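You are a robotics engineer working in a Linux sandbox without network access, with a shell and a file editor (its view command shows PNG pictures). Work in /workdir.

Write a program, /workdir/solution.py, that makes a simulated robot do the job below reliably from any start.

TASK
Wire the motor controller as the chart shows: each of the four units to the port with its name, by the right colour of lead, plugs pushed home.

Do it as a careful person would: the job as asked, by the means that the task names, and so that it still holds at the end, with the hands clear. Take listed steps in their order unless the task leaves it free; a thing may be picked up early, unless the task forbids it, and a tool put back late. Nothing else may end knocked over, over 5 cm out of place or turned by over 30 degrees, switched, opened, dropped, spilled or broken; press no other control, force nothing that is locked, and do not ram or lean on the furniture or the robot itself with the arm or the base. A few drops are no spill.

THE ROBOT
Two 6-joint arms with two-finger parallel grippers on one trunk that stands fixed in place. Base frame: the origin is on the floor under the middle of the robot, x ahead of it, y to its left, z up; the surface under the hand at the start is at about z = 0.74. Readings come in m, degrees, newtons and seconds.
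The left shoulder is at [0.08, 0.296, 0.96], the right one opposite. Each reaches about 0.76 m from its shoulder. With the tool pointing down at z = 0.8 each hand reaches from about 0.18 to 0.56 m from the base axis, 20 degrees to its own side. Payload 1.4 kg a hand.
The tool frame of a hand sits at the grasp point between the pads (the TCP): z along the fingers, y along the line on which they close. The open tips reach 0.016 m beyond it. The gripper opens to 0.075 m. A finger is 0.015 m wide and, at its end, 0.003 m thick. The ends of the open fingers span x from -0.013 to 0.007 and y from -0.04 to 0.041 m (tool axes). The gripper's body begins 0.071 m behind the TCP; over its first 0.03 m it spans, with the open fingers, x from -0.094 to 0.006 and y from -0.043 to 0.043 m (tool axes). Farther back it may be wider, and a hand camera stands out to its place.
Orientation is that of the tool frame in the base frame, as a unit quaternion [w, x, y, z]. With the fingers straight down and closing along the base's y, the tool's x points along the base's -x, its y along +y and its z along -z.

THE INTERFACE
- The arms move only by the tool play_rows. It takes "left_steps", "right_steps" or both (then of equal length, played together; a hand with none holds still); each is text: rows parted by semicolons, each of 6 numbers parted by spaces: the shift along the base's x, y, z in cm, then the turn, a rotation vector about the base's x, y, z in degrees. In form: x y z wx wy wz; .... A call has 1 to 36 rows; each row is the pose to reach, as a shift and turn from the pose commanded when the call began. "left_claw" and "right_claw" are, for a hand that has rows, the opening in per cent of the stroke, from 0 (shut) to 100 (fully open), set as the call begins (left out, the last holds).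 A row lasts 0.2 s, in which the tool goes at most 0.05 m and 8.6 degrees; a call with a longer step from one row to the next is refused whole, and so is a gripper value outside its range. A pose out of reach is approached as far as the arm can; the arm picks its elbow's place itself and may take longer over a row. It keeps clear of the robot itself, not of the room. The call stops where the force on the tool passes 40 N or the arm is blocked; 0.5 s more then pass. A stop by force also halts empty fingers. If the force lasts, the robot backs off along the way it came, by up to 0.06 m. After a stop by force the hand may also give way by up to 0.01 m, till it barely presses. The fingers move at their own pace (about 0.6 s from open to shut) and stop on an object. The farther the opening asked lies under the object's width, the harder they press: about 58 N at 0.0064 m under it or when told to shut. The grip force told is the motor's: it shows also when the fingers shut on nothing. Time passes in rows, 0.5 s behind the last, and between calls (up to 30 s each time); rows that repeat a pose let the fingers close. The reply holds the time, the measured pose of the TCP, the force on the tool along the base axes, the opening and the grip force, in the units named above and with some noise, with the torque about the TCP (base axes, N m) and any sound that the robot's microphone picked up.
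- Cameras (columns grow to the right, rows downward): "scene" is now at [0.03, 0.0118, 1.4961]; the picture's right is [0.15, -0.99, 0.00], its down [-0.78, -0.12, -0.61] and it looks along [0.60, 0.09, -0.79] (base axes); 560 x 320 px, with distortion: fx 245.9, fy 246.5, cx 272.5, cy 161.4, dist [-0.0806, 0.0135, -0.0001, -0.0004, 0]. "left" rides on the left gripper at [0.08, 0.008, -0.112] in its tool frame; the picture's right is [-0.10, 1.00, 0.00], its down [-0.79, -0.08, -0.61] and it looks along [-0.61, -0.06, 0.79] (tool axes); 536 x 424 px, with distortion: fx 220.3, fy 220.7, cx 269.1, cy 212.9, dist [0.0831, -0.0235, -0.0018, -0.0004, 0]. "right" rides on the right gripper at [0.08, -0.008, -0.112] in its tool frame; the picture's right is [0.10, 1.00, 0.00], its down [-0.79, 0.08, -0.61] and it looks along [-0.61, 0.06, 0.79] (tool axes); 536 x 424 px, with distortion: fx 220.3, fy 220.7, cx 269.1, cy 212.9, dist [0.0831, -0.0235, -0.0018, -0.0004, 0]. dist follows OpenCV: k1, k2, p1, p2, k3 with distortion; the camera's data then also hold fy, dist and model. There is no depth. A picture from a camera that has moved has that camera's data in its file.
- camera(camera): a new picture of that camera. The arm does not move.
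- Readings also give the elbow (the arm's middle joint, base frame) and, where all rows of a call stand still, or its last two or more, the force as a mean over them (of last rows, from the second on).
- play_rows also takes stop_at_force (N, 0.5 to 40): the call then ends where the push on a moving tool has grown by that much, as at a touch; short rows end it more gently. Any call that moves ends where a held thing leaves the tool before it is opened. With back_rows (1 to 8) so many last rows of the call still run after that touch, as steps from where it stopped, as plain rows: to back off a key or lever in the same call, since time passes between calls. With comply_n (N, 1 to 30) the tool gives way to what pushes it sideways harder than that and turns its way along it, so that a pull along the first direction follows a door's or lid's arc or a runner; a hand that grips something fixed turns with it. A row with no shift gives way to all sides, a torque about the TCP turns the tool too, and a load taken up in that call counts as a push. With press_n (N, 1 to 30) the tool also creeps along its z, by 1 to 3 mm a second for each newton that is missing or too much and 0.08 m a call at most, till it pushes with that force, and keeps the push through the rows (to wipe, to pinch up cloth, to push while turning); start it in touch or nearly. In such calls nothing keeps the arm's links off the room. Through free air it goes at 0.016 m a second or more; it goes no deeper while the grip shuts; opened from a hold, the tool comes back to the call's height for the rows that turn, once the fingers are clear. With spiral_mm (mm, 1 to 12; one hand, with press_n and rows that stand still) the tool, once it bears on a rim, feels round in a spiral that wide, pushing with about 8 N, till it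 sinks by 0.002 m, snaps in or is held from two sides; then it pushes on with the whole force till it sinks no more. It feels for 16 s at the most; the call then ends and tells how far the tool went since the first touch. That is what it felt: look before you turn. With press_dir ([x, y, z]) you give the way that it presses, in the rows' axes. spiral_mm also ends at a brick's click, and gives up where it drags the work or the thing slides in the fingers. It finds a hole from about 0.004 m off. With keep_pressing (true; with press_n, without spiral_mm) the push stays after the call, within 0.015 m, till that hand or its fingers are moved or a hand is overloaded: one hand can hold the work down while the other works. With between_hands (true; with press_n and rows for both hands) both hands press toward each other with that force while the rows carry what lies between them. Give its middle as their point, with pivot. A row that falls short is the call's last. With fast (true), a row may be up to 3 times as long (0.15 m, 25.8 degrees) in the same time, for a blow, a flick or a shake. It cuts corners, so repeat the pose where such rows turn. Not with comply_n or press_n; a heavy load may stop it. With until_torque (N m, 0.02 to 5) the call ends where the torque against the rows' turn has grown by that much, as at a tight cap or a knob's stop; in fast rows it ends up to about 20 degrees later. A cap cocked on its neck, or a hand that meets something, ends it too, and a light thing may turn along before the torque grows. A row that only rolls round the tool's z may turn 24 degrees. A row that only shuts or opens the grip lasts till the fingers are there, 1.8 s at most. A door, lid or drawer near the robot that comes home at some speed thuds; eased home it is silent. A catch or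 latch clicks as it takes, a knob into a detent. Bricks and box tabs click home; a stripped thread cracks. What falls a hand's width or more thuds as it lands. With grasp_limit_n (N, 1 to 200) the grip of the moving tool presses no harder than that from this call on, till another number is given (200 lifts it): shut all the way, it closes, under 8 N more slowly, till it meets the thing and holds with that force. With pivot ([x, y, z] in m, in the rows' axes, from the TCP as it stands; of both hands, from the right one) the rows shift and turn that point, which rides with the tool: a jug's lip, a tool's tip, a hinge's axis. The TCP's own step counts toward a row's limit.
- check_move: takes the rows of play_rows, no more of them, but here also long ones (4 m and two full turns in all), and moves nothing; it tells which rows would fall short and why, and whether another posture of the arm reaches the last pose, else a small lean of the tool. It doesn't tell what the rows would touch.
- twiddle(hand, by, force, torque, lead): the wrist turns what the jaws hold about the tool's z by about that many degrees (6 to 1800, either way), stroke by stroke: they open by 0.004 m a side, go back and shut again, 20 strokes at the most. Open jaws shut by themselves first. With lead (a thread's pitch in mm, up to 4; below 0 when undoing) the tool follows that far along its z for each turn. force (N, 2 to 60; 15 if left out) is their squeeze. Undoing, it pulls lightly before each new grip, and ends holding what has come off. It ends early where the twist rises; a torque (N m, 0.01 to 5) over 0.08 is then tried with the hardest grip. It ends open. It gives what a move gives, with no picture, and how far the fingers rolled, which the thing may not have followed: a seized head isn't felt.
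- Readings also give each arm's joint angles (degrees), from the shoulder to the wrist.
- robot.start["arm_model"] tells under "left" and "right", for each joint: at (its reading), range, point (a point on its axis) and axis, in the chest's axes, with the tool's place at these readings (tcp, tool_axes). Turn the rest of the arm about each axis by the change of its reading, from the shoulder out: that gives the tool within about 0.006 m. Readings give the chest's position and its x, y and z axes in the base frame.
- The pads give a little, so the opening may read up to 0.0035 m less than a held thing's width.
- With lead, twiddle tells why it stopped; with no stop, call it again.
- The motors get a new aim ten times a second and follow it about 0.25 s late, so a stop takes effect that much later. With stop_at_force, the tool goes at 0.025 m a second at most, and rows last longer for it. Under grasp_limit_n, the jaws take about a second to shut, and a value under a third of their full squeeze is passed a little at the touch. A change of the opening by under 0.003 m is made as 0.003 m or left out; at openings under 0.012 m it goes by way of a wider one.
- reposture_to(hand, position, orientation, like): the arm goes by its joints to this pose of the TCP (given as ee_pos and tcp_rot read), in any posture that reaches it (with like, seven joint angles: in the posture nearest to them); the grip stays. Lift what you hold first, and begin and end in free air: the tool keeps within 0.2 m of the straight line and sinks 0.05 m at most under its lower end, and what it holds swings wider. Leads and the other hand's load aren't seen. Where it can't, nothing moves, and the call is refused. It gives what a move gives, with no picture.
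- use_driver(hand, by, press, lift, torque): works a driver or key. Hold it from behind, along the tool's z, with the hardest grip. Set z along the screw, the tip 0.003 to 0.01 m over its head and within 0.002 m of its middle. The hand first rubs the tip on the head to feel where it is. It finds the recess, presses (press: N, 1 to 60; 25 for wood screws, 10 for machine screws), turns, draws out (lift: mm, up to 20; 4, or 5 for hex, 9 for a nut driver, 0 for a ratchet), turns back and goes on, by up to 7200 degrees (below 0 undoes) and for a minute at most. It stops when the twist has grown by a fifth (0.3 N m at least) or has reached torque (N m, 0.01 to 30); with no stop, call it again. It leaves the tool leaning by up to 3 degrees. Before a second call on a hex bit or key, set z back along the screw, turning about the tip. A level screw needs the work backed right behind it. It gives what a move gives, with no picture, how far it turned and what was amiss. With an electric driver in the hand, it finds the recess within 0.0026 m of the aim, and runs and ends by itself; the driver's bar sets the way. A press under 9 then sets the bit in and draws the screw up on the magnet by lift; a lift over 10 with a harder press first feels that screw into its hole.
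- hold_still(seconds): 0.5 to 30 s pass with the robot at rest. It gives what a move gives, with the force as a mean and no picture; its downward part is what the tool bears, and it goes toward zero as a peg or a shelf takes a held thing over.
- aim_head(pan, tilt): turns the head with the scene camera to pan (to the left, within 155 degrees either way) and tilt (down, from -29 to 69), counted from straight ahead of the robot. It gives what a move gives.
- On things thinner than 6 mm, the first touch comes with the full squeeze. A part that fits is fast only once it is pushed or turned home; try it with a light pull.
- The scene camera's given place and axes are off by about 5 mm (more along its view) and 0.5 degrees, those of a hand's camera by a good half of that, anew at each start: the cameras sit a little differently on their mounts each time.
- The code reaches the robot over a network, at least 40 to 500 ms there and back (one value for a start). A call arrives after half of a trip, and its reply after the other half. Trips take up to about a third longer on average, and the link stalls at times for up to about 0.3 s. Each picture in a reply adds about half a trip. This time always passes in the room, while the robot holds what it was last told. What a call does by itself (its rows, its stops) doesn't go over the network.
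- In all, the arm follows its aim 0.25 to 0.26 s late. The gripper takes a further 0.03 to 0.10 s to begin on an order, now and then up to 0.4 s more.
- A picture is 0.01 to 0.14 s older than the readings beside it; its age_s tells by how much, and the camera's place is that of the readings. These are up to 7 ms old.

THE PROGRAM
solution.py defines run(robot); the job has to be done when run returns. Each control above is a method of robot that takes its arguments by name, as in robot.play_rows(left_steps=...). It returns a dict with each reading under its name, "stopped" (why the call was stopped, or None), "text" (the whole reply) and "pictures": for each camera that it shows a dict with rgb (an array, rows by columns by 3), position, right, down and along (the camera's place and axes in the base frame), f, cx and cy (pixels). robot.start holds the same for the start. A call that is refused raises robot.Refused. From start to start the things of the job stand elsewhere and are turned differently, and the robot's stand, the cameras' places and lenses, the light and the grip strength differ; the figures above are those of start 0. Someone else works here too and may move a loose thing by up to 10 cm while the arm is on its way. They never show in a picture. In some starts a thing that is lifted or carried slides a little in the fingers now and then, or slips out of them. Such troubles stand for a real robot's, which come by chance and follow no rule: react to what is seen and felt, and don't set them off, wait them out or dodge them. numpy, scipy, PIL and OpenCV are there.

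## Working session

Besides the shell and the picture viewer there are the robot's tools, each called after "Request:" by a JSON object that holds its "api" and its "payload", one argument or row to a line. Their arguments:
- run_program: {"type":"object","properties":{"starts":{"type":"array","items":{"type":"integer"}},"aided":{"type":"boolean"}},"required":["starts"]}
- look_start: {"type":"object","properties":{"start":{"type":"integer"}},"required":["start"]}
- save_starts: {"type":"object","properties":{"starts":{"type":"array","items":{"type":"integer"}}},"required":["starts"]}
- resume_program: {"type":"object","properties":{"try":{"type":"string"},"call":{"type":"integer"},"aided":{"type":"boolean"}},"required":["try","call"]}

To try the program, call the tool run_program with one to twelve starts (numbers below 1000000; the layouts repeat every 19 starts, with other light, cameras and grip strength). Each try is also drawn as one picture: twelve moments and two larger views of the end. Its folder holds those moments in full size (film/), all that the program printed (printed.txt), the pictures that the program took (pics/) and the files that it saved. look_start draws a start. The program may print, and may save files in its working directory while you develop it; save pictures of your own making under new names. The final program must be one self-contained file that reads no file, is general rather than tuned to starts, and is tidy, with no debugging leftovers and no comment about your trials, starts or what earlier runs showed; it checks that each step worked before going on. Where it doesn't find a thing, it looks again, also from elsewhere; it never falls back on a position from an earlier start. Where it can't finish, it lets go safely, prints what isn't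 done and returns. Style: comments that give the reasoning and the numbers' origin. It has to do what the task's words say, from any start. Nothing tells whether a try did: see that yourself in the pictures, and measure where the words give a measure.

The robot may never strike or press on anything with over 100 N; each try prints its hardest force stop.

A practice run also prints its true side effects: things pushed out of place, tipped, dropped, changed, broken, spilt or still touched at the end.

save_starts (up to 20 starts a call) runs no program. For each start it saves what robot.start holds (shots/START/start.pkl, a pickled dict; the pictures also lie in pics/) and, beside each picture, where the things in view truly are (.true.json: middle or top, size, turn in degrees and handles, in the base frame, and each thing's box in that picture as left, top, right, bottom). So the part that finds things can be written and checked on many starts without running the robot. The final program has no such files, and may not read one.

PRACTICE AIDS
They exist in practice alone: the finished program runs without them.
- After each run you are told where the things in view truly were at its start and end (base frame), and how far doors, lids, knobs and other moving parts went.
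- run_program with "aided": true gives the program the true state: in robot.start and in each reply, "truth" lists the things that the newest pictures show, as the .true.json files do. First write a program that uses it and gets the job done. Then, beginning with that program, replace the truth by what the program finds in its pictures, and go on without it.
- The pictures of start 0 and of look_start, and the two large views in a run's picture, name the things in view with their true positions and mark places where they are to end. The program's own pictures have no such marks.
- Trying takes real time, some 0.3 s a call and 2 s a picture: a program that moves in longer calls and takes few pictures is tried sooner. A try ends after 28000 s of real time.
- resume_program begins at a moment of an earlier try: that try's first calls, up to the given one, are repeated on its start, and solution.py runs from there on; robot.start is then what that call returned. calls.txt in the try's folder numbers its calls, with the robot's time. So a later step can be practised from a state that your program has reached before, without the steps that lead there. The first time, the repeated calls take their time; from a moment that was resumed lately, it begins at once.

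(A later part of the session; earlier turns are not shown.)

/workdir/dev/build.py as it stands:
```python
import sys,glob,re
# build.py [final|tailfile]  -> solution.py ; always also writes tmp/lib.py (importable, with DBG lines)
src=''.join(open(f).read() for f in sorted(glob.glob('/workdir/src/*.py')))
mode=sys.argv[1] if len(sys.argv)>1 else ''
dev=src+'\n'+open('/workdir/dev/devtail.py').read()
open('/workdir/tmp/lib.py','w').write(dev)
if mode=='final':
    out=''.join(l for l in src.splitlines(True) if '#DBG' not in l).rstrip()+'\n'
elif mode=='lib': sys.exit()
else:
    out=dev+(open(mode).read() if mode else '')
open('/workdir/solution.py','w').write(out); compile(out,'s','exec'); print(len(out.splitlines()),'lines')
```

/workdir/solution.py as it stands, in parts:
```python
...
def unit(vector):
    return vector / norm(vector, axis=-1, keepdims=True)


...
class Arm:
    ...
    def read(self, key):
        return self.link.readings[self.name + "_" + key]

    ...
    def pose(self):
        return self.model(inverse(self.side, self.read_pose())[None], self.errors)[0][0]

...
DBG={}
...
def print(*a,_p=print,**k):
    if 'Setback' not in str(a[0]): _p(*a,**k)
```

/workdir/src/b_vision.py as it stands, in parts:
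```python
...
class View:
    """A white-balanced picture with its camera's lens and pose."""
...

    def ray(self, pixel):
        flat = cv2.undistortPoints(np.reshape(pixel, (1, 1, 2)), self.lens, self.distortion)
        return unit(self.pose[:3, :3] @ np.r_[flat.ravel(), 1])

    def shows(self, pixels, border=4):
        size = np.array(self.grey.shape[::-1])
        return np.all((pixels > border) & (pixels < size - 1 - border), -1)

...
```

```bash
cd /workdir && cat src/e_job.py
```

```text
# ------------------------------------------------------------------------------------------- job
ROW = np.array([(-.05, -.33, 0), (.07, .39, .12)])      # cables may arch anywhere in here
LITTER = np.array([(-9, -9, -9), (9, 9, .02)])          # the table with what lies on it
# Calibration poses of the left hand (x, y, z, yaw, lean, roll), mirrored for the right: from above,
# as when taking a plug and as when plugging it in, for the errors change with the posture.
TOUR = ((-.02, .20, .19, -5, 25, 0), (-.02, .08, .18, -22, 32, 0), (-.05, .18, .18, 15, 22, -5),
        (-.06, .14, .18, -55, 15, 8), (-.12, .30, .11, -85, -32, 0), (-.14, .22, .10, -70, -32, 8),
        (-.13, .22, .11, -100, -30, 12), (-.14, .12, .11, -95, -25, 22),
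        (-.04, .25, .16, -6, 58, 0), (-.03, .03, .16, -30, 58, 0), (-.08, -.05, .21, -55, 42, 0))
# Where the pin feels for the hole, in mm ahead and to the left of its aim. Each try covers about
# 1.5 mm all round; they start a little ahead because the wrist yields backward under the push.
TRIES = ((.7, 0), (.7, 1.5), (.7, -1.5), (3, 0), (-2, 0))
PATIENCE = 12                                   # turns that one socket is given


class Job:
    def __init__(self, robot):
        self.link = Link(robot)
        self.arms = [Arm(self.link, "left"), Arm(self.link, "right")]
        self.base = None                        # the base frame in the bench frame
        self.wiring = {}                        # colour: its two sockets
        self.seated = set()                     # sockets whose plug is home
        self.turns = Counter()                  # by socket: the turns spent on it
        self.failures = Counter()               # by socket: the latest turns that failed in a row
        self.plugs, self.cables = {}, {}        # by colour: what lay loose at the last look

    # ---- getting about
    def other(self, arm):
        return self.arms[arm is self.arms[0]]

    def arms_for(self, colour, socket):
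        """The arms that reach a socket; the left one is best for a lead's left end."""
        leftmost = max(self.wiring[colour], key=lambda k: SOCKETS[k, 1])
        arms = self.arms if socket == leftmost else self.arms[::-1]
        return arms[:1] if socket < len(UNITS) else arms

    def obstacles(self, colour):
        others = [other for other in HUES if other != colour]
        return Obstacles(self.seated, [plug for other in others for plug in self.plugs[other]],
                         [self.cables[other] for other in others])

    def travel(self, arm, goal, opening=None):
        """Move by the lowest way that keeps 2 cm from everything, or else by the clearest."""
        obstacles, start, ways = Obstacles(self.seated, more=[ROW, LITTER]), arm.pose, []
        for height in (0, .12, .16, .2, .24):
            stops = [lifted(pose, height) for pose in (start, goal) if pose[2, 3] < height] + [goal]
            if arm.reaches(*stops, spare=0):
                poses = [pose for leg in zip([start] + stops, stops) for pose in arm.route(*leg)]
                squeeze = sum(max(.02 - obstacles.clearance([pose], SLIM), 0) for pose in poses)
                ways.append((squeeze + .02 * height, stops))
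        for stop in min(ways, key=lambda way: way[0], default=(0, [goal]))[1]:
            arm.go(stop, opening=opening)

    def park(self, arm):
        """Beside the table's near corner, out of the head camera's sight."""
        goal = arm.base @ tool_pose((.25, .52 * arm.side, 1), 40 * arm.side, 10)
        if self.base is None:
            arm.go(goal, opening=0)
        elif norm(gap(arm.pose, goal)[:3]) > .04:
            self.travel(arm, goal)

    # ---- finding things
    def head_view(self, pan=0, tilt=56):
        for arm in self.arms:
            self.park(arm)
        self.link.call("aim_head", pan=pan, tilt=tilt)
        return self.link.view("scene")

    def orient(self):
        """Find the boxes and read the chart."""
        for pan, tilt in ((0, 56), (15, 50), (-15, 50), (0, 42), (30, 56), (-30, 56)):
            view = self.head_view(pan, tilt)
            bench, score = find_bench(view)
            view.pose = inv(bench) @ view.pose
            wiring = read_chart(view) if score > .65 else None      # wrong places score up to 0.62
            say('bench', bench[:3, 3], heading(bench[:, 0]), score) #DBG
            if wiring:
                self.base, self.wiring = inv(bench), wiring
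                for arm in self.arms:
                    arm.base = self.base
                return
        raise Trouble("the boxes and the chart were not found")

    def calibrate(self, arm):
        """Look at the sockets from all round, if need be once more from farther back."""
        for nearer in (0, .04):
            if len(arm.sightings) >= 8:
                return
            for x, y, z, yaw, lean, roll in TOUR:
                goal = tool_pose((x - nearer, y * arm.side, z), yaw * arm.side, lean, roll * arm.side)
                if arm.reaches(goal):
                    self.travel(arm, goal)
                    arm.look()
            say('cal', arm.name, len(arm.sightings), (ERROR_MEAN + ERROR_SPREAD * arm.errors).round(1).tolist()) #DBG
            self.park(arm)
        if len(arm.sightings) < 8:
            raise Trouble(f"the {arm.name} camera does not find the sockets")

    def survey(self, pan=0):
        """See from above which plugs are still in, and where the loose plugs and cables lie."""
        view = self.head_view(pan)
        view.pose = self.base @ view.pose
        # A plug that is pulled out pops; it is then the one that shows least on its socket.
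        shown = sorted((plug_evidence(view, colour, socket), socket)
                       for colour in HUES for socket in self.seated & set(self.wiring[colour]))
        lost = len(self.seated) - (self.link.heard("snap") - self.link.heard("pop"))
        self.seated = {socket for _, socket in shown[max(lost, 0):]}
        for colour in HUES:
            loose = len(set(self.wiring[colour]) - self.seated)
            self.plugs[colour] = find_plugs(view, colour, self.seated)[:loose]
            self.cables[colour] = find_cable(view, colour, self.seated)
        say('survey', *['%s(%.0f,%.0f,%.0f)' % (c[0], *mm(p[:2, 3]), heading(p[:, 2])) for c in HUES for p in self.plugs[c]], 'ev', *['%d:%.2f' % (k, e) for e, k in shown[:2]]) #DBG

    def look_closer(self, grasp, colour, plug):
        """The plug as the hand camera sees it; its surroundings are brought up to date too."""
        view, place = grasp.arm.look(), grasp.pose[:3, 3]
        for other in HUES:
            seen = [p for p in find_plugs(view, other, self.seated) if norm(p[:3, 3] - place) < .14]
            old, new = self.cables[other], find_cable(view, other, self.seated)
            if other == colour:
                self.plugs[other], self.cables[other] = seen, new
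            else:
                self.plugs[other] = seen + [before for before in self.plugs[other] if
                                            all(norm(gap(before, now)[:3]) > .02 for now in seen)]
                self.cables[other] = np.r_[old[norm(old - place, axis=1) > .05],
                                           new[norm(new - place, axis=1) <= .05]]
        if grasp.purpose == "pull":
            return plug
        if not self.plugs[colour]:
            raise Trouble(f"the {colour} plug is no longer there")
        nearest = min(self.plugs[colour], key=lambda seen: norm(gap(seen, plug)[:3]))
        plug, _ = fit_plug([view], colour, nearest, (.3, 4, 4, 15, .3))
        say('  see', pz(plug), np.round(_, 2)); spy_fit([view], plug) #DBG
        return plug

    # ---- taking a plug
    def choose_grasp(self, colour, socket, plug):
        """The first grasp with room enough. After two failed turns the plug is moved before it is
        tried again, and after three it is pulled elsewhere by its cable."""
        obstacles, failures = self.obstacles(colour), self.failures[socket] % 4
        arms = sorted(self.arms, key=lambda arm: -arm.side * plug[1, 3])
        kinds = [cable_grasps(arms, plug, self.cables[colour])]
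        if failures < 3:
            kinds.insert(0, moving_grasps(arms, plug))
        if failures < 2 and plug[2, 3] < 2 * PLUG_RADIUS:
            kinds.insert(0, ready_grasps(self.arms_for(colour, socket), plug))
        fallback = None
        for grasp in chain(*kinds):
            clear = snagged(grasp, obstacles) < 3
            if (clear or not fallback and grasp.purpose != "plug") and usable(grasp, obstacles, .003):
                if clear:
                    return grasp
                fallback = grasp                # another cable may come along if it must
        if not fallback:
            raise Trouble(f"no room to take the {colour} plug")
        return fallback

    def reach_for(self, colour, socket, plug):
        """Bring a hand near a plug, which may be moved meanwhile. Returns the grasp and the plug."""
        aimed = None
        for looks_left in (2, 1, 0):
            grasp = self.choose_grasp(colour, socket, plug)
            self.park(self.other(grasp.arm))
            self.travel(grasp.arm, backed(grasp.pose, .06), grasp.opening)
            if not looks_left or aimed and alike(aimed, grasp):
                break
            aimed, plug = grasp, self.look_closer(grasp, colour, plug)
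        say('  grasp', grasp.arm.name, grasp.purpose, pz(grasp.pose)) #DBG
        return grasp, plug

    def take(self, grasp, colour, plug):
        """Close the fingers on a plug, after a last look from 2 cm."""
        arm, relative = grasp.arm, inv(plug) @ grasp.pose
        for _ in range(3):                      # its stiff cable may still push it along
            arm.settle(backed(plug @ relative, .02), .0015)
            view = arm.look()
            before, (plug, (share,)) = plug, fit_plug([view], colour, plug, (.1, 4, 4, 10, .1))
            say('  near', mm(gap(before, plug)[:3]), gap(before, plug)[5].round(1), round(share, 2)); spy_fit([view], plug) #DBG
            if share > .4 and norm(gap(before, plug)[:3]) < .004:
                break
        else:
            raise Trouble(f"the {colour} plug has moved")
        arm.go(plug @ relative, .006)
        say('  down', mm(gap(plug @ relative, arm.pose)[:3])) #DBG
        # The 14 mm body reads up to 3.5 mm short; a cable caught beside it adds up to 4 mm.
        width = arm.grip(0)
        if not .0095 < width < (.0155 if grasp.purpose == "plug" else .021):
            raise Trouble(f"the fingers closed to {width * 1000:.0f} mm, not on the {colour} plug")
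        # The pads have centred the plug between them and squared it.
        held = inv(arm.pose) @ plug
        arm.held = frame(held[:3, 3] * (1, 0, 1), heading(held[[2, 0], 2]) * Y)
        if held[1, 1] < 0:
            arm.held = arm.held @ frame(turn=180 * Z)
        say('  held', width, pz(arm.held)) #DBG

    # ---- getting a plug to a better place
    def pull_out(self, grasp, colour):
        """Draw a lead 7 cm toward the open table before its two sockets, which cannot tauten it;
        if it is there already, draw it along the row."""
        arm = grasp.arm
        arm.settle(backed(grasp.pose, .02), .0015)
        arm.go(grasp.pose, .006)
        width = arm.grip(0)
        say('  drag', width) #DBG
        if not .001 < width < .008:
            raise Trouble(f"the fingers closed to {width * 1000:.0f} mm, not on the {colour} cable")
        way = ((-.22, SOCKETS[list(self.wiring[colour]), 1].mean(), 0) - grasp.pose[:3, 3]) * (X + Y)
        arm.back_off(.018)                      # over other plugs
        arm.go(moved(arm.pose, .07 * unit(way if norm(way) > .04 else Y)), .012)
        arm.grip(grasp.opening)
        arm.back_off(.05)

    def clear_spot(self, arm, colour, socket):
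        """The hand's pose that lays a held plug on the nearest spot where it can be taken well."""
        obstacles, plug = self.obstacles(colour), arm.pose @ arm.held
        taker = self.arms_for(colour, socket)[0]
        anchors = SOCKETS[list(self.seated & set(self.wiring[colour]))]
        cables = cKDTree(np.r_[obstacles.cables, [(9, 9, 9)]])

        def cost(spot):
            nearest = cables.query(apply(spot, np.outer((.01, -.01, -.03), Z)))[0].min()
            return norm(spot[:3, 3] - plug[:3, 3]) + 10 * max(.03 - nearest, 0)

        spots = sorted((lying_plug(place, taker.side * yaw) for yaw in (95, 115, 75)
                        for place in product(np.arange(-.25, -.1, .015), np.arange(-.4, .41, .025),
                                             [PLUG_RADIUS + .001])
                        if np.all(norm(anchors - place, axis=1) < CABLE_LENGTH - .06)), key=cost)
        # The cable may turn the plug once it is free, so leeway for that is asked for first.
        for (room, turns), spot in product(((.015, (-12, 12)), (.006, (0,)), (0, ())), spots):
            goal = spot @ inv(arm.held)
            goal = moved(goal, max(.001 - apply(goal, hand_points(SLIM))[:, 2].min(), 0) * Z)
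            retakes = (next(ready_grasps([taker], spot @ frame(turn=turn * X))) for turn in turns)
            if (usable(Grasp(arm, goal, SLIM, "move"), obstacles, .008)
                    and all(usable(grasp, obstacles, room) for grasp in retakes)):
                say('  lay', pz(spot), room) #DBG
                return goal
        raise Trouble(f"no clear spot for the {colour} plug")

    def lay_down(self, arm, colour, socket):
        goal = self.clear_spot(arm, colour, socket)
        arm.back_off(.03)
        self.travel(arm, lifted(goal, .06))
        arm.go(lifted(goal, goal[2, 3] + .012), .02)
        arm.go(goal, .005)
        arm.grip(SLIM)
        arm.held = None
        arm.back_off(.06)

    # ---- plugging in
    def locate(self, arm, colour, views, guess, doubt):
        """Fit a held plug, leaving out what the fingers hide from the other hand's camera."""
        hand = arm.pose

        def hidden(view, places):
            rays = unit(view.pose[:3, 3] - places)[:, None] * np.arange(0, .06, .001)[:, None]
            own = norm(gap(hand @ arm.mount, view.pose)[:3]) < .03
            return in_fingers(hand, places[:, None] + rays, .014, .014).any(1) & ~own

        plug, shares = fit_plug(views, colour, guess, doubt, hidden)
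        g = gap(np.eye(4), inv(guess) @ plug); spy_fit(views, plug) #DBG
        say('    fit', mm(g[:3]), g[3:5].round(1), np.round(shares, 2), truth(colour, inv(self.base) @ plug)) #DBG
        return plug, shares

    def aim(self, arm, colour, socket):
        """Bring the plug upright over its socket and measure it there with both cameras, as it may
        have slid in the fingers. Returns the hand's yaw."""
        helper, obstacles = self.other(arm), Obstacles(self.seated)
        yaw = max(arm.bearing(SOCKETS[socket]) + np.array([0, -8, 8, -16, 16]), key=lambda yaw: min(
            .006, obstacles.clearance([upright(arm.held, socket, yaw, (0, 0, -2))], .022)))
        arm.back_off(.05)
        self.travel(arm, lifted(upright(arm.held, socket, yaw, (-100, 0, 0)), .125))
        over = upright(arm.held, socket, yaw, (0, 0, 33))       # any lower, the ring is seen too flat
        arm.go(over, .02)
        self.travel(helper, watching_pose(helper, SOCKETS[socket] + .03 * Z, over), 0)
        say('  yaw', round(yaw), round(arm.bearing(SOCKETS[socket])), 'post', pz(helper.pose)); checkpoint(self, colour, socket, arm.name, yaw) #DBG
        views = [arm.look(), helper.look()]
        say('  ring', [(v.rings[socket] - v.project(SOCKETS[socket])[0]).round(1).tolist() if socket in v.rings else None for v in views]) #DBG
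        # The hand's own camera tells all but the distance; the other adds that if it sees well.
        taken = arm.pose @ arm.held
        plug, (share,) = self.locate(arm, colour, views[:1], taken, (.1, 2, 3, 1, .1))
        better, shares = self.locate(arm, colour, views, plug, (2, 1, 3, .5, .1))
        if min(shares) > .6 and views[1].rings and abs((inv(plug) @ better)[0, 3]) < .004:
            plug, share = better, shares[0]
        if share < .45 or norm(gap(taken, plug)[:3]) > .007:    # held by its end, it would pivot
            raise Trouble(f"the {colour} plug is not where the fingers took it")
        arm.held = inv(arm.pose) @ plug
        return yaw

    def find_hole(self, insertion, colour):
        """Feel for the hole till the pin stands at the catch, 4 to 5 mm deep. On the chamfer it
        gets no deeper than 2 mm."""
        arm, socket = insertion.arm, insertion.socket
        for aim in TRIES:
            checkpoint(self, colour, socket, arm.name, insertion.yaw, *aim) #DBG
            insertion.feel(aim)
            expected = insertion.hand(*-insertion.aim / 2, 3.5) @ arm.held
            plug, (share,) = self.locate(arm, colour, [self.other(arm).look()], expected,
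                                         (2, .1, 4, .1, .1))
            seen, read = (SOCKETS[socket, 2] - apply(pose, PIN_TIP * Z)[2]
                          for pose in (plug, arm.pose @ arm.held))
            say('  tap', *aim, insertion.above, insertion.off(), 'sunk', mm(seen)) #DBG
            felt = read - .0025                 # at 8 N the joints bend that much past their readings
            depth = (felt + seen) / 2 if share > .4 and -.002 < seen < .008 else felt
            if depth > .0035 or felt > .005 or insertion.snapped:
                return
            insertion.lift()
        raise Trouble(f"the {colour} plug does not find the hole of the {SOCKET_NAMES[socket]}")

    def plug_in(self, arm, colour, socket):
        insertion = Insertion(arm, socket, self.aim(arm, colour, socket))
        try:
            insertion.shed_cables(Obstacles(self.seated))
            self.find_hole(insertion, colour)
            insertion.drive_home()
        except Trouble:
            if not insertion.snapped:
                arm.go(insertion.hand(0, 0, -20), .005)
                raise
        self.seated.add(socket)
        arm.held = None
        arm.grip(.022)
        arm.go(insertion.hand(-30, 0, 2), .01)
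        arm.go(lifted(insertion.hand(-90, 0, 0), .11), .02)
        self.park(self.other(arm))

    # ---- the whole job
    def next_socket(self):
        """Short leads first, as the long ones stretch across them, and of a lead's two ends the
        one that drags the other least. A socket that takes many turns waits for the others."""
        def order(step):
            colour, socket = step
            side = self.arms_for(colour, socket)[0].side
            far_end = min(self.plugs[colour], key=lambda plug: side * plug[1, 3], default=np.eye(4))
            return (self.turns[socket] // 4, np.ptp(SOCKETS[list(self.wiring[colour]), 1]),
                    norm(far_end[:3, 3] - SOCKETS[socket]))

        return min(((colour, socket) for colour in HUES for socket in self.wiring[colour]
                    if socket not in self.seated and self.turns[socket] < PATIENCE),
                   key=order, default=(None, None))

    def take_turn(self, colour, socket):
        """Plug one socket, or at least get its plug to a better place."""
        for pan in (25, -25):
            if not self.plugs[colour]:
                self.survey(pan)
        if not self.plugs[colour]:
            raise Trouble(f"no loose {colour} plug in sight")
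        side = self.arms_for(colour, socket)[0].side
        plug = max(self.plugs[colour], key=lambda plug: side * plug[1, 3])
        grasp, plug = self.reach_for(colour, socket, plug)
        if grasp.purpose == "pull":
            self.pull_out(grasp, colour)
        else:
            self.take(grasp, colour, plug)
            (self.plug_in if grasp.purpose == "plug" else self.lay_down)(grasp.arm, colour, socket)

    def let_go(self, arm, colour, socket):
        """After trouble: lay down what is still held, or else open the hand and draw it back."""
        with suppress(Trouble):
            if arm.held is not None and arm.grip(0) > .002:
                self.park(self.other(arm))
                self.lay_down(arm, colour, socket)
        with suppress(Trouble):
            if arm.held is not None or arm.pose[2, 3] < .1:
                arm.held = None
                arm.grip(SLIM)
                arm.back_off(.04)

    def work(self):
        """Turn by turn; a turn that fails before it has a socket counts under None."""
        while self.turns[None] < PATIENCE:
            if sum(self.turns.values()) >= DBG.get('turns', 99): return #DBG
            colour = socket = None
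            try:
                if self.base is None:
                    self.orient()
                for arm in self.arms:
                    self.calibrate(arm)
                checkpoint(self) #DBG
                self.survey()
                colour, socket = self.next_socket()
                if socket is None:
                    break
                say('==', colour, SOCKET_NAMES[socket]) #DBG
                self.take_turn(colour, socket)
                self.failures[socket] = 0
            except Trouble as trouble:
                say('TROUBLE', trouble) #DBG
                print(f"Setback: {trouble}.")
                self.failures[socket] += 1
                for arm in self.arms:
                    self.let_go(arm, colour, socket)
            self.turns[socket] += 1
        empty = [name for socket, name in enumerate(SOCKET_NAMES) if socket not in self.seated]
        say('END', empty) #DBG
        print("Not plugged in: " + ", ".join(empty) if empty else "All eight plugs are home.")


def run(robot):
    Job(robot).work()
```

```bash
cd /workdir && cat dev/devtail.py dev/inject.py dev/tr.py
```

```text
import pickle as _pk, time as _time, traceback as _tb
DBG={}
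np.set_printoptions(precision=4,suppress=True,linewidth=200)
_f=None; _LOG=[]; _VIEWS=[]
def say(*a):
    global _f
    if not _LOG: return
    if _f is None: _f=open('log.txt','w')
    print(len(_LOG)-1,*a,file=_f,flush=True)
def mm(v): return (np.asarray(v)*1000).round(1)
def pz(T): return '%s az %.0f el %.1f'%(mm(T[:3,3]),heading(T[:3,2]),90-angle(T[:3,2],Z))
class Spy:
    def __init__(s,r): s._r=r; s.start=r.start; s.Refused=r.Refused; _LOG.append(('start',{},r.start))
    def __getattr__(s,n):
        def f(**k):
            r=getattr(s._r,n)(**k); q=dict(r); q.pop('text',None)
            q['pictures']={c:{a:b for a,b in p.items() if a!='rgb'} for c,p in r.get('pictures',{}).items()}
            _LOG.append((n,k,q))
            if r.get('stopped') or r.get('heard'): say('   !',n,r.get('stopped'),r.get('heard'))
            return r
        return f
_main=globals().get('run')
def run(robot):
    t=_time.time(); c=_time.process_time()
    try: _main(Spy(robot))
    except Exception: say(_tb.format_exc()); print(_tb.format_exc()[-400:])
    finally:
        say('real s',round(_time.time()-t),'cpu',round(_time.process_time()-c)); _pk.dump(_LOG,open('log.pkl','wb')); _pk.dump(_VIEWS,open('views.pkl','wb'))
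def spy_view(arm,v,before):
    g=gap(before,v.pose); v.call=len(_LOG)-1
    _VIEWS.append((v.call,arm.name,v.pose,v.rings,arm.errors,arm.base,arm.mount))
    if DBG.get('v',1) and (norm(g[:3])>.0015 or not v.rings): say('   look',arm.name[0],sorted(v.rings),mm(g[:3]),g[3:].round(2))
_FITS=[]
def spy_fit(views,plug):
    _FITS.append([(v.call,v.pose,plug,f[3]) for v,f in zip(views,DBG['fit'][0])]); _pk.dump(_FITS,open('fits.pkl','wb'))
def truth(colour,plug):
    T=[t for _,_,r in _LOG[-2:] for t in r.get('truth',[]) if t['name']==colour+' plug']
    if not T: return ''
    c=apply(plug,-.0017*Z); t=min(T,key=lambda t:norm(t['centre']-c))
    return 'TRUE %s tilt %s'%(mm(t['centre']-c).round(),t.get('tilt'))
_CK={}
def checkpoint(job,*extra):
    r,job.link.robot=job.link.robot,None; pics=job.link.readings.pop('pictures',None)
    st=lambda o:{k:v for k,v in o.__dict__.items() if k not in ('link','arms')}
    _CK[len(_LOG)-1]=_pk.dumps((st(job),[st(a) for a in job.arms],extra)); job.link.robot=r; _pk.dump(_CK,open('ck.pkl','wb'))
def restore(robot,blob):
    import base64,zlib
    j,arms,extra=_pk.loads(zlib.decompress(base64.b64decode(blob))); job=Job.__new__(Job); job.__dict__.update(j); job.link=Link(robot); job.link.sounds="snap"*len(job.seated); job.arms=[]
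    for d in arms: a=Arm.__new__(Arm); a.__dict__.update(d); a.link=job.link; job.arms.append(a)
    return job,extra
_aim=Job.aim; _rng=[]; _drops=[]
def _aim2(self,arm,colour,socket):
    if not _rng: _rng.append(np.random.default_rng(int(abs(self.base[0,3])*1e7)))
    if len(_drops)>=3 or socket in _drops or _rng[0].random()>.4: return _aim(self,arm,colour,socket)
    _drops.append(socket); yaw=arm.bearing(SOCKETS[socket]); back=_rng[0].choice([0,0,30,60])
    arm.back_off(.05); self.travel(arm, lifted(upright(arm.held, socket, yaw, (-100, 0, 0)), .125)); arm.go(upright(arm.held, socket, yaw, (-back, 0, 40)), .02)
    arm.grip(.03); say('DROP',back); raise Trouble('injected: it leaves')
Job.aim=_aim2
def print(*a,_p=print,**k):
    if 'Setback' not in str(a[0]): _p(*a,**k)
# tr.py GLOB : one line per run; per turn: colour+socket, taps, push step, troubles
import sys,glob,re
short={'no room':'ROOM','no loose':'UNSEEN','no longer':'GONE','has moved':'MOVED','fingers closed':'WIDTH','not where':'FIT','not find the hole':'NOHOLE','not snap':'NOSNAP','left the':'SLIP','leaves':'SLIP','not stay':'STAY','reach':'REACH','force':'FORCE','blocked':'BLOCKED','clear spot':'SPOT'}
for f in sorted(glob.glob('/workdir/runs/'+sys.argv[1]+'/log.txt'),key=lambda f:int(f.split('start')[1].split('/')[0].split('_')[0])):
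    T=[]
    for l in open(f):
        w=l.split()
        if len(w)<2: continue
        if w[1]=='==': T.append([w[0],w[2][0]+w[4][0]+':'])
        elif not T: continue
        elif w[1]=='tap': T[-1][1]+='t'
        elif w[1]=='PUSH': T[-1][1]+=w[2]
        elif w[1] in('lay','drag'): T[-1][1]+=w[1][0].upper()
        elif w[1]=='TROUBLE': T[-1][1]+='!'+next((v for k,v in short.items() if k in l),l[12:90].strip())+'@'+w[0]
        elif w[1]=='!' and w[-1] not in('snap','None'): T[-1][1]+='<'+w[-1]+'>'
        elif 'Traceback' in l: T[-1][1]+=' CRASH'
        elif w[1]=='real': T.append(['',w[3]+'s'])
    out=[]
    for c,t in T:
        if out and out[-1][0].split('@')[0]==t.split('@')[0]: out[-1][1]+=1
        else: out.append([t,1])
    print(f.split('/')[-2][9:],' '.join(t+('x%d'%n if n>1 else '') for t,n in out))
```

```bash
cd /workdir && python dev/build.py final && cat > dev/lint.py <<'E'
import ast,builtins,sys,re
src=open('/workdir/solution.py').read(); tree=ast.parse(src)
defined=set(dir(builtins)); loads={}
for n in ast.walk(tree):
    if isinstance(n,(ast.FunctionDef,ast.ClassDef)): defined.add(n.name)
    elif isinstance(n,ast.alias): defined.add((n.asname or n.name).split('.')[0])
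    elif isinstance(n,ast.arg): defined.add(n.arg)
    elif isinstance(n,ast.ExceptHandler) and n.name: defined.add(n.name)
    elif isinstance(n,ast.Name):
        if isinstance(n.ctx,ast.Store): defined.add(n.id)
        else: loads[n.id]=loads.get(n.id,0)+1
    elif isinstance(n,ast.Attribute) and isinstance(n.ctx,ast.Load): loads[n.attr]=loads.get(n.attr,0)+1
print('undefined',sorted({n.id for n in ast.walk(tree) if isinstance(n,ast.Name)}-defined))
print('unused',sorted(d for d in defined-set(dir(builtins)) if d not in loads))
print('attrs unused',sorted({n.attr for n in ast.walk(tree) if isinstance(n,ast.Attribute) and isinstance(n.ctx,ast.Store)}-set(loads)))
for f in ast.walk(tree):
    if isinstance(f,ast.FunctionDef):
        L={n.id for n in ast.walk(f) if isinstance(n,ast.Name) and isinstance(n.ctx,ast.Load)}
        S={n.id for n in ast.walk(f) if isinstance(n,ast.Name) and isinstance(n.ctx,ast.Store)}|{a.arg for a in f.args.args}
        if S-L-{'_','self'}: print(f.name,'unused locals',S-L-{'_','self'})
print('long',[i+1 for i,l in enumerate(src.splitlines()) if len(l)>102])
print('dbg',re.findall(r'\b(?:say|DBG|checkpoint|spy_\w+|truth)\b',src))
E
python dev/lint.py
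```

```text
1261 lines
undefined []
unused ['_', '__init__', 'ray', 'run']
attrs unused []
long [616]
dbg []
```

```bash
cd /workdir && sed -n 616p solution.py && grep -n "\.ray(" -r src dev/*.py | head -3; python - <<'E'
import re
p='/workdir/src/b_vision.py'; s=open(p).read()
a=s.index("    def ray(self, pixel):"); b=s.index("    def shows(self")
open('/workdir/dev/devtail.py','a').write('''
def _ray(self, pixel):
    flat = cv2.undistortPoints(np.reshape(pixel, (1, 1, 2)), self.lens, self.distortion)
    return unit(self.pose[:3, :3] @ np.r_[flat.ravel(), 1])
View.ray=_ray
''')
open(p,'w').write(s[:a]+s[b:])
E
python dev/build.py final && python dev/lint.py; grep -n ".\{103,\}" solution.py
```

```text
        count = int(np.abs(last - first) @ (3, 3, 2, 1.2, 1.2, 1.2) / 9) + 1    # inner joints count most
dev/ba.py:28:        if v.ray(ce[i])@(P-v.p)/np.linalg.norm(P-v.p)>np.cos(0.17): out.append(ce[i])
dev/base0.py:77:        d=s.ray(uv); return s.p+d*((z-s.p[2])/d[...,2])[...,None]
dev/sfm.py:17:    r=v.ray(uv)@v.R; F.append((r[:,:2]/r[:,2:],d))
1257 lines
undefined []
unused ['_', '__init__', 'run']
attrs unused []
long [612]
dbg []
612:        count = int(np.abs(last - first) @ (3, 3, 2, 1.2, 1.2, 1.2) / 9) + 1    # inner joints count most
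```

```bash
cd /workdir && python - <<'E'
p='/workdir/src/c_arm.py'; s=open(p).read()
s=s.replace("""        count = int(np.abs(last - first) @ (3, 3, 2, 1.2, 1.2, 1.2) / 9) + 1    # inner joints count most
""","""        # The inner joints move the tool most, so they count most toward a row's limit.
        count = int(np.abs(last - first) @ (3, 3, 2, 1.2, 1.2, 1.2) / 9) + 1
""")
open(p,'w').write(s)
E
python dev/build.py final && python dev/lint.py && cp solution.py tmp/final_v1.py && cp -r src tmp/src_v1
```

```text
1258 lines
undefined []
unused ['_', '__init__', 'run']
attrs unused []
long []
dbg []
```

Request:
{"api": "run_program", "payload": {
  "starts": [100,101]
}}

```text
start 100: the program ran to its end; ended at 726 s after 379 calls; force stops 0; side effects: none; picture: runs/030_start100/film.png
truly, at the start (base frame, m): yellow lead middle [0.387, -0.095, 0.743]; yellow plug middle [0.421, 0.168, 0.747], turned 164.0 degrees; yellow plug middle [0.353, -0.358, 0.747], turned 1.0 degrees; red lead middle [0.305, -0.09, 0.743]; red plug middle [0.338, 0.173, 0.747], turned 1.0 degrees; red plug middle [0.272, -0.353, 0.747], turned 165.0 degrees; blue lead middle [0.378, 0.05, 0.743]; blue plug middle [0.403, 0.313, 0.747], turned 5.0 degrees; blue plug middle [0.308, -0.202, 0.747], turned 145.0 degrees; green lead middle [0.45, 0.106, 0.743]; green plug middle [0.463, 0.371, 0.747], turned 5.0 degrees; green plug middle [0.437, -0.158, 0.747], turned 5.0 degrees
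truly, at the end (base frame, m): yellow lead middle [0.521, 0.114, 0.825]; yellow plug middle [0.527, 0.309, 0.79], turned 81.0 degrees; yellow plug middle [0.533, 0.035, 0.815], turned -155.0 degrees; red lead middle [0.583, -0.09, 0.865]; red plug middle [0.533, 0.088, 0.815], turned 8.0 degrees; red plug middle [0.527, -0.28, 0.805], turned 177.0 degrees; blue lead middle [0.49, 0.071, 0.794]; blue plug middle [0.528, 0.207, 0.785], turned -3.0 degrees; blue plug middle [0.533, -0.068, 0.815], turned -156.0 degrees; green lead middle [0.495, -0.05, 0.806]; green plug middle [0.533, -0.016, 0.815], turned -35.0 degrees; green plug middle [0.527, -0.18, 0.795], turned -168.0 degrees
All eight plugs are home.

start 101: the program ran to its end; ended at 648 s after 374 calls; force stops 0; side effects: none; picture: runs/030_start101/film.png
truly, at the start (base frame, m): yellow lead middle [0.42, -0.125, 0.743]; yellow plug middle [0.472, 0.134, 0.747], turned 143.0 degrees; yellow plug middle [0.368, -0.385, 0.747], turned -3.0 degrees; red lead middle [0.346, -0.048, 0.743]; red plug middle [0.329, 0.216, 0.747], turned 176.0 degrees; red plug middle [0.368, -0.312, 0.747], turned 12.0 degrees; blue lead middle [0.356, 0.118, 0.744]; blue plug middle [0.343, 0.381, 0.747], turned 9.0 degrees; blue plug middle [0.322, -0.139, 0.747], turned -22.0 degrees; green lead middle [0.428, 0.089, 0.743]; green plug middle [0.436, 0.354, 0.747], turned 6.0 degrees; green plug middle [0.423, -0.175, 0.747], turned 179.0 degrees
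truly, at the end (base frame, m): yellow lead middle [0.502, 0.139, 0.812]; yellow plug middle [0.527, 0.31, 0.79], turned -88.0 degrees; yellow plug middle [0.533, 0.036, 0.815], turned -151.0 degrees; red lead middle [0.578, -0.107, 0.884]; red plug middle [0.533, 0.088, 0.816], turned -22.0 degrees; red plug middle [0.528, -0.28, 0.806], turned 154.0 degrees; blue lead middle [0.487, 0.071, 0.821]; blue plug middle [0.527, 0.207, 0.785], turned -10.0 degrees; blue plug middle [0.533, -0.068, 0.815], turned 117.0 degrees; green lead middle [0.548, -0.033, 0.84]; green plug middle [0.533, -0.016, 0.815], turned -32.0 degrees; green plug middle [0.527, -0.18, 0.795], turned 114.0 degrees
All eight plugs are home.
```

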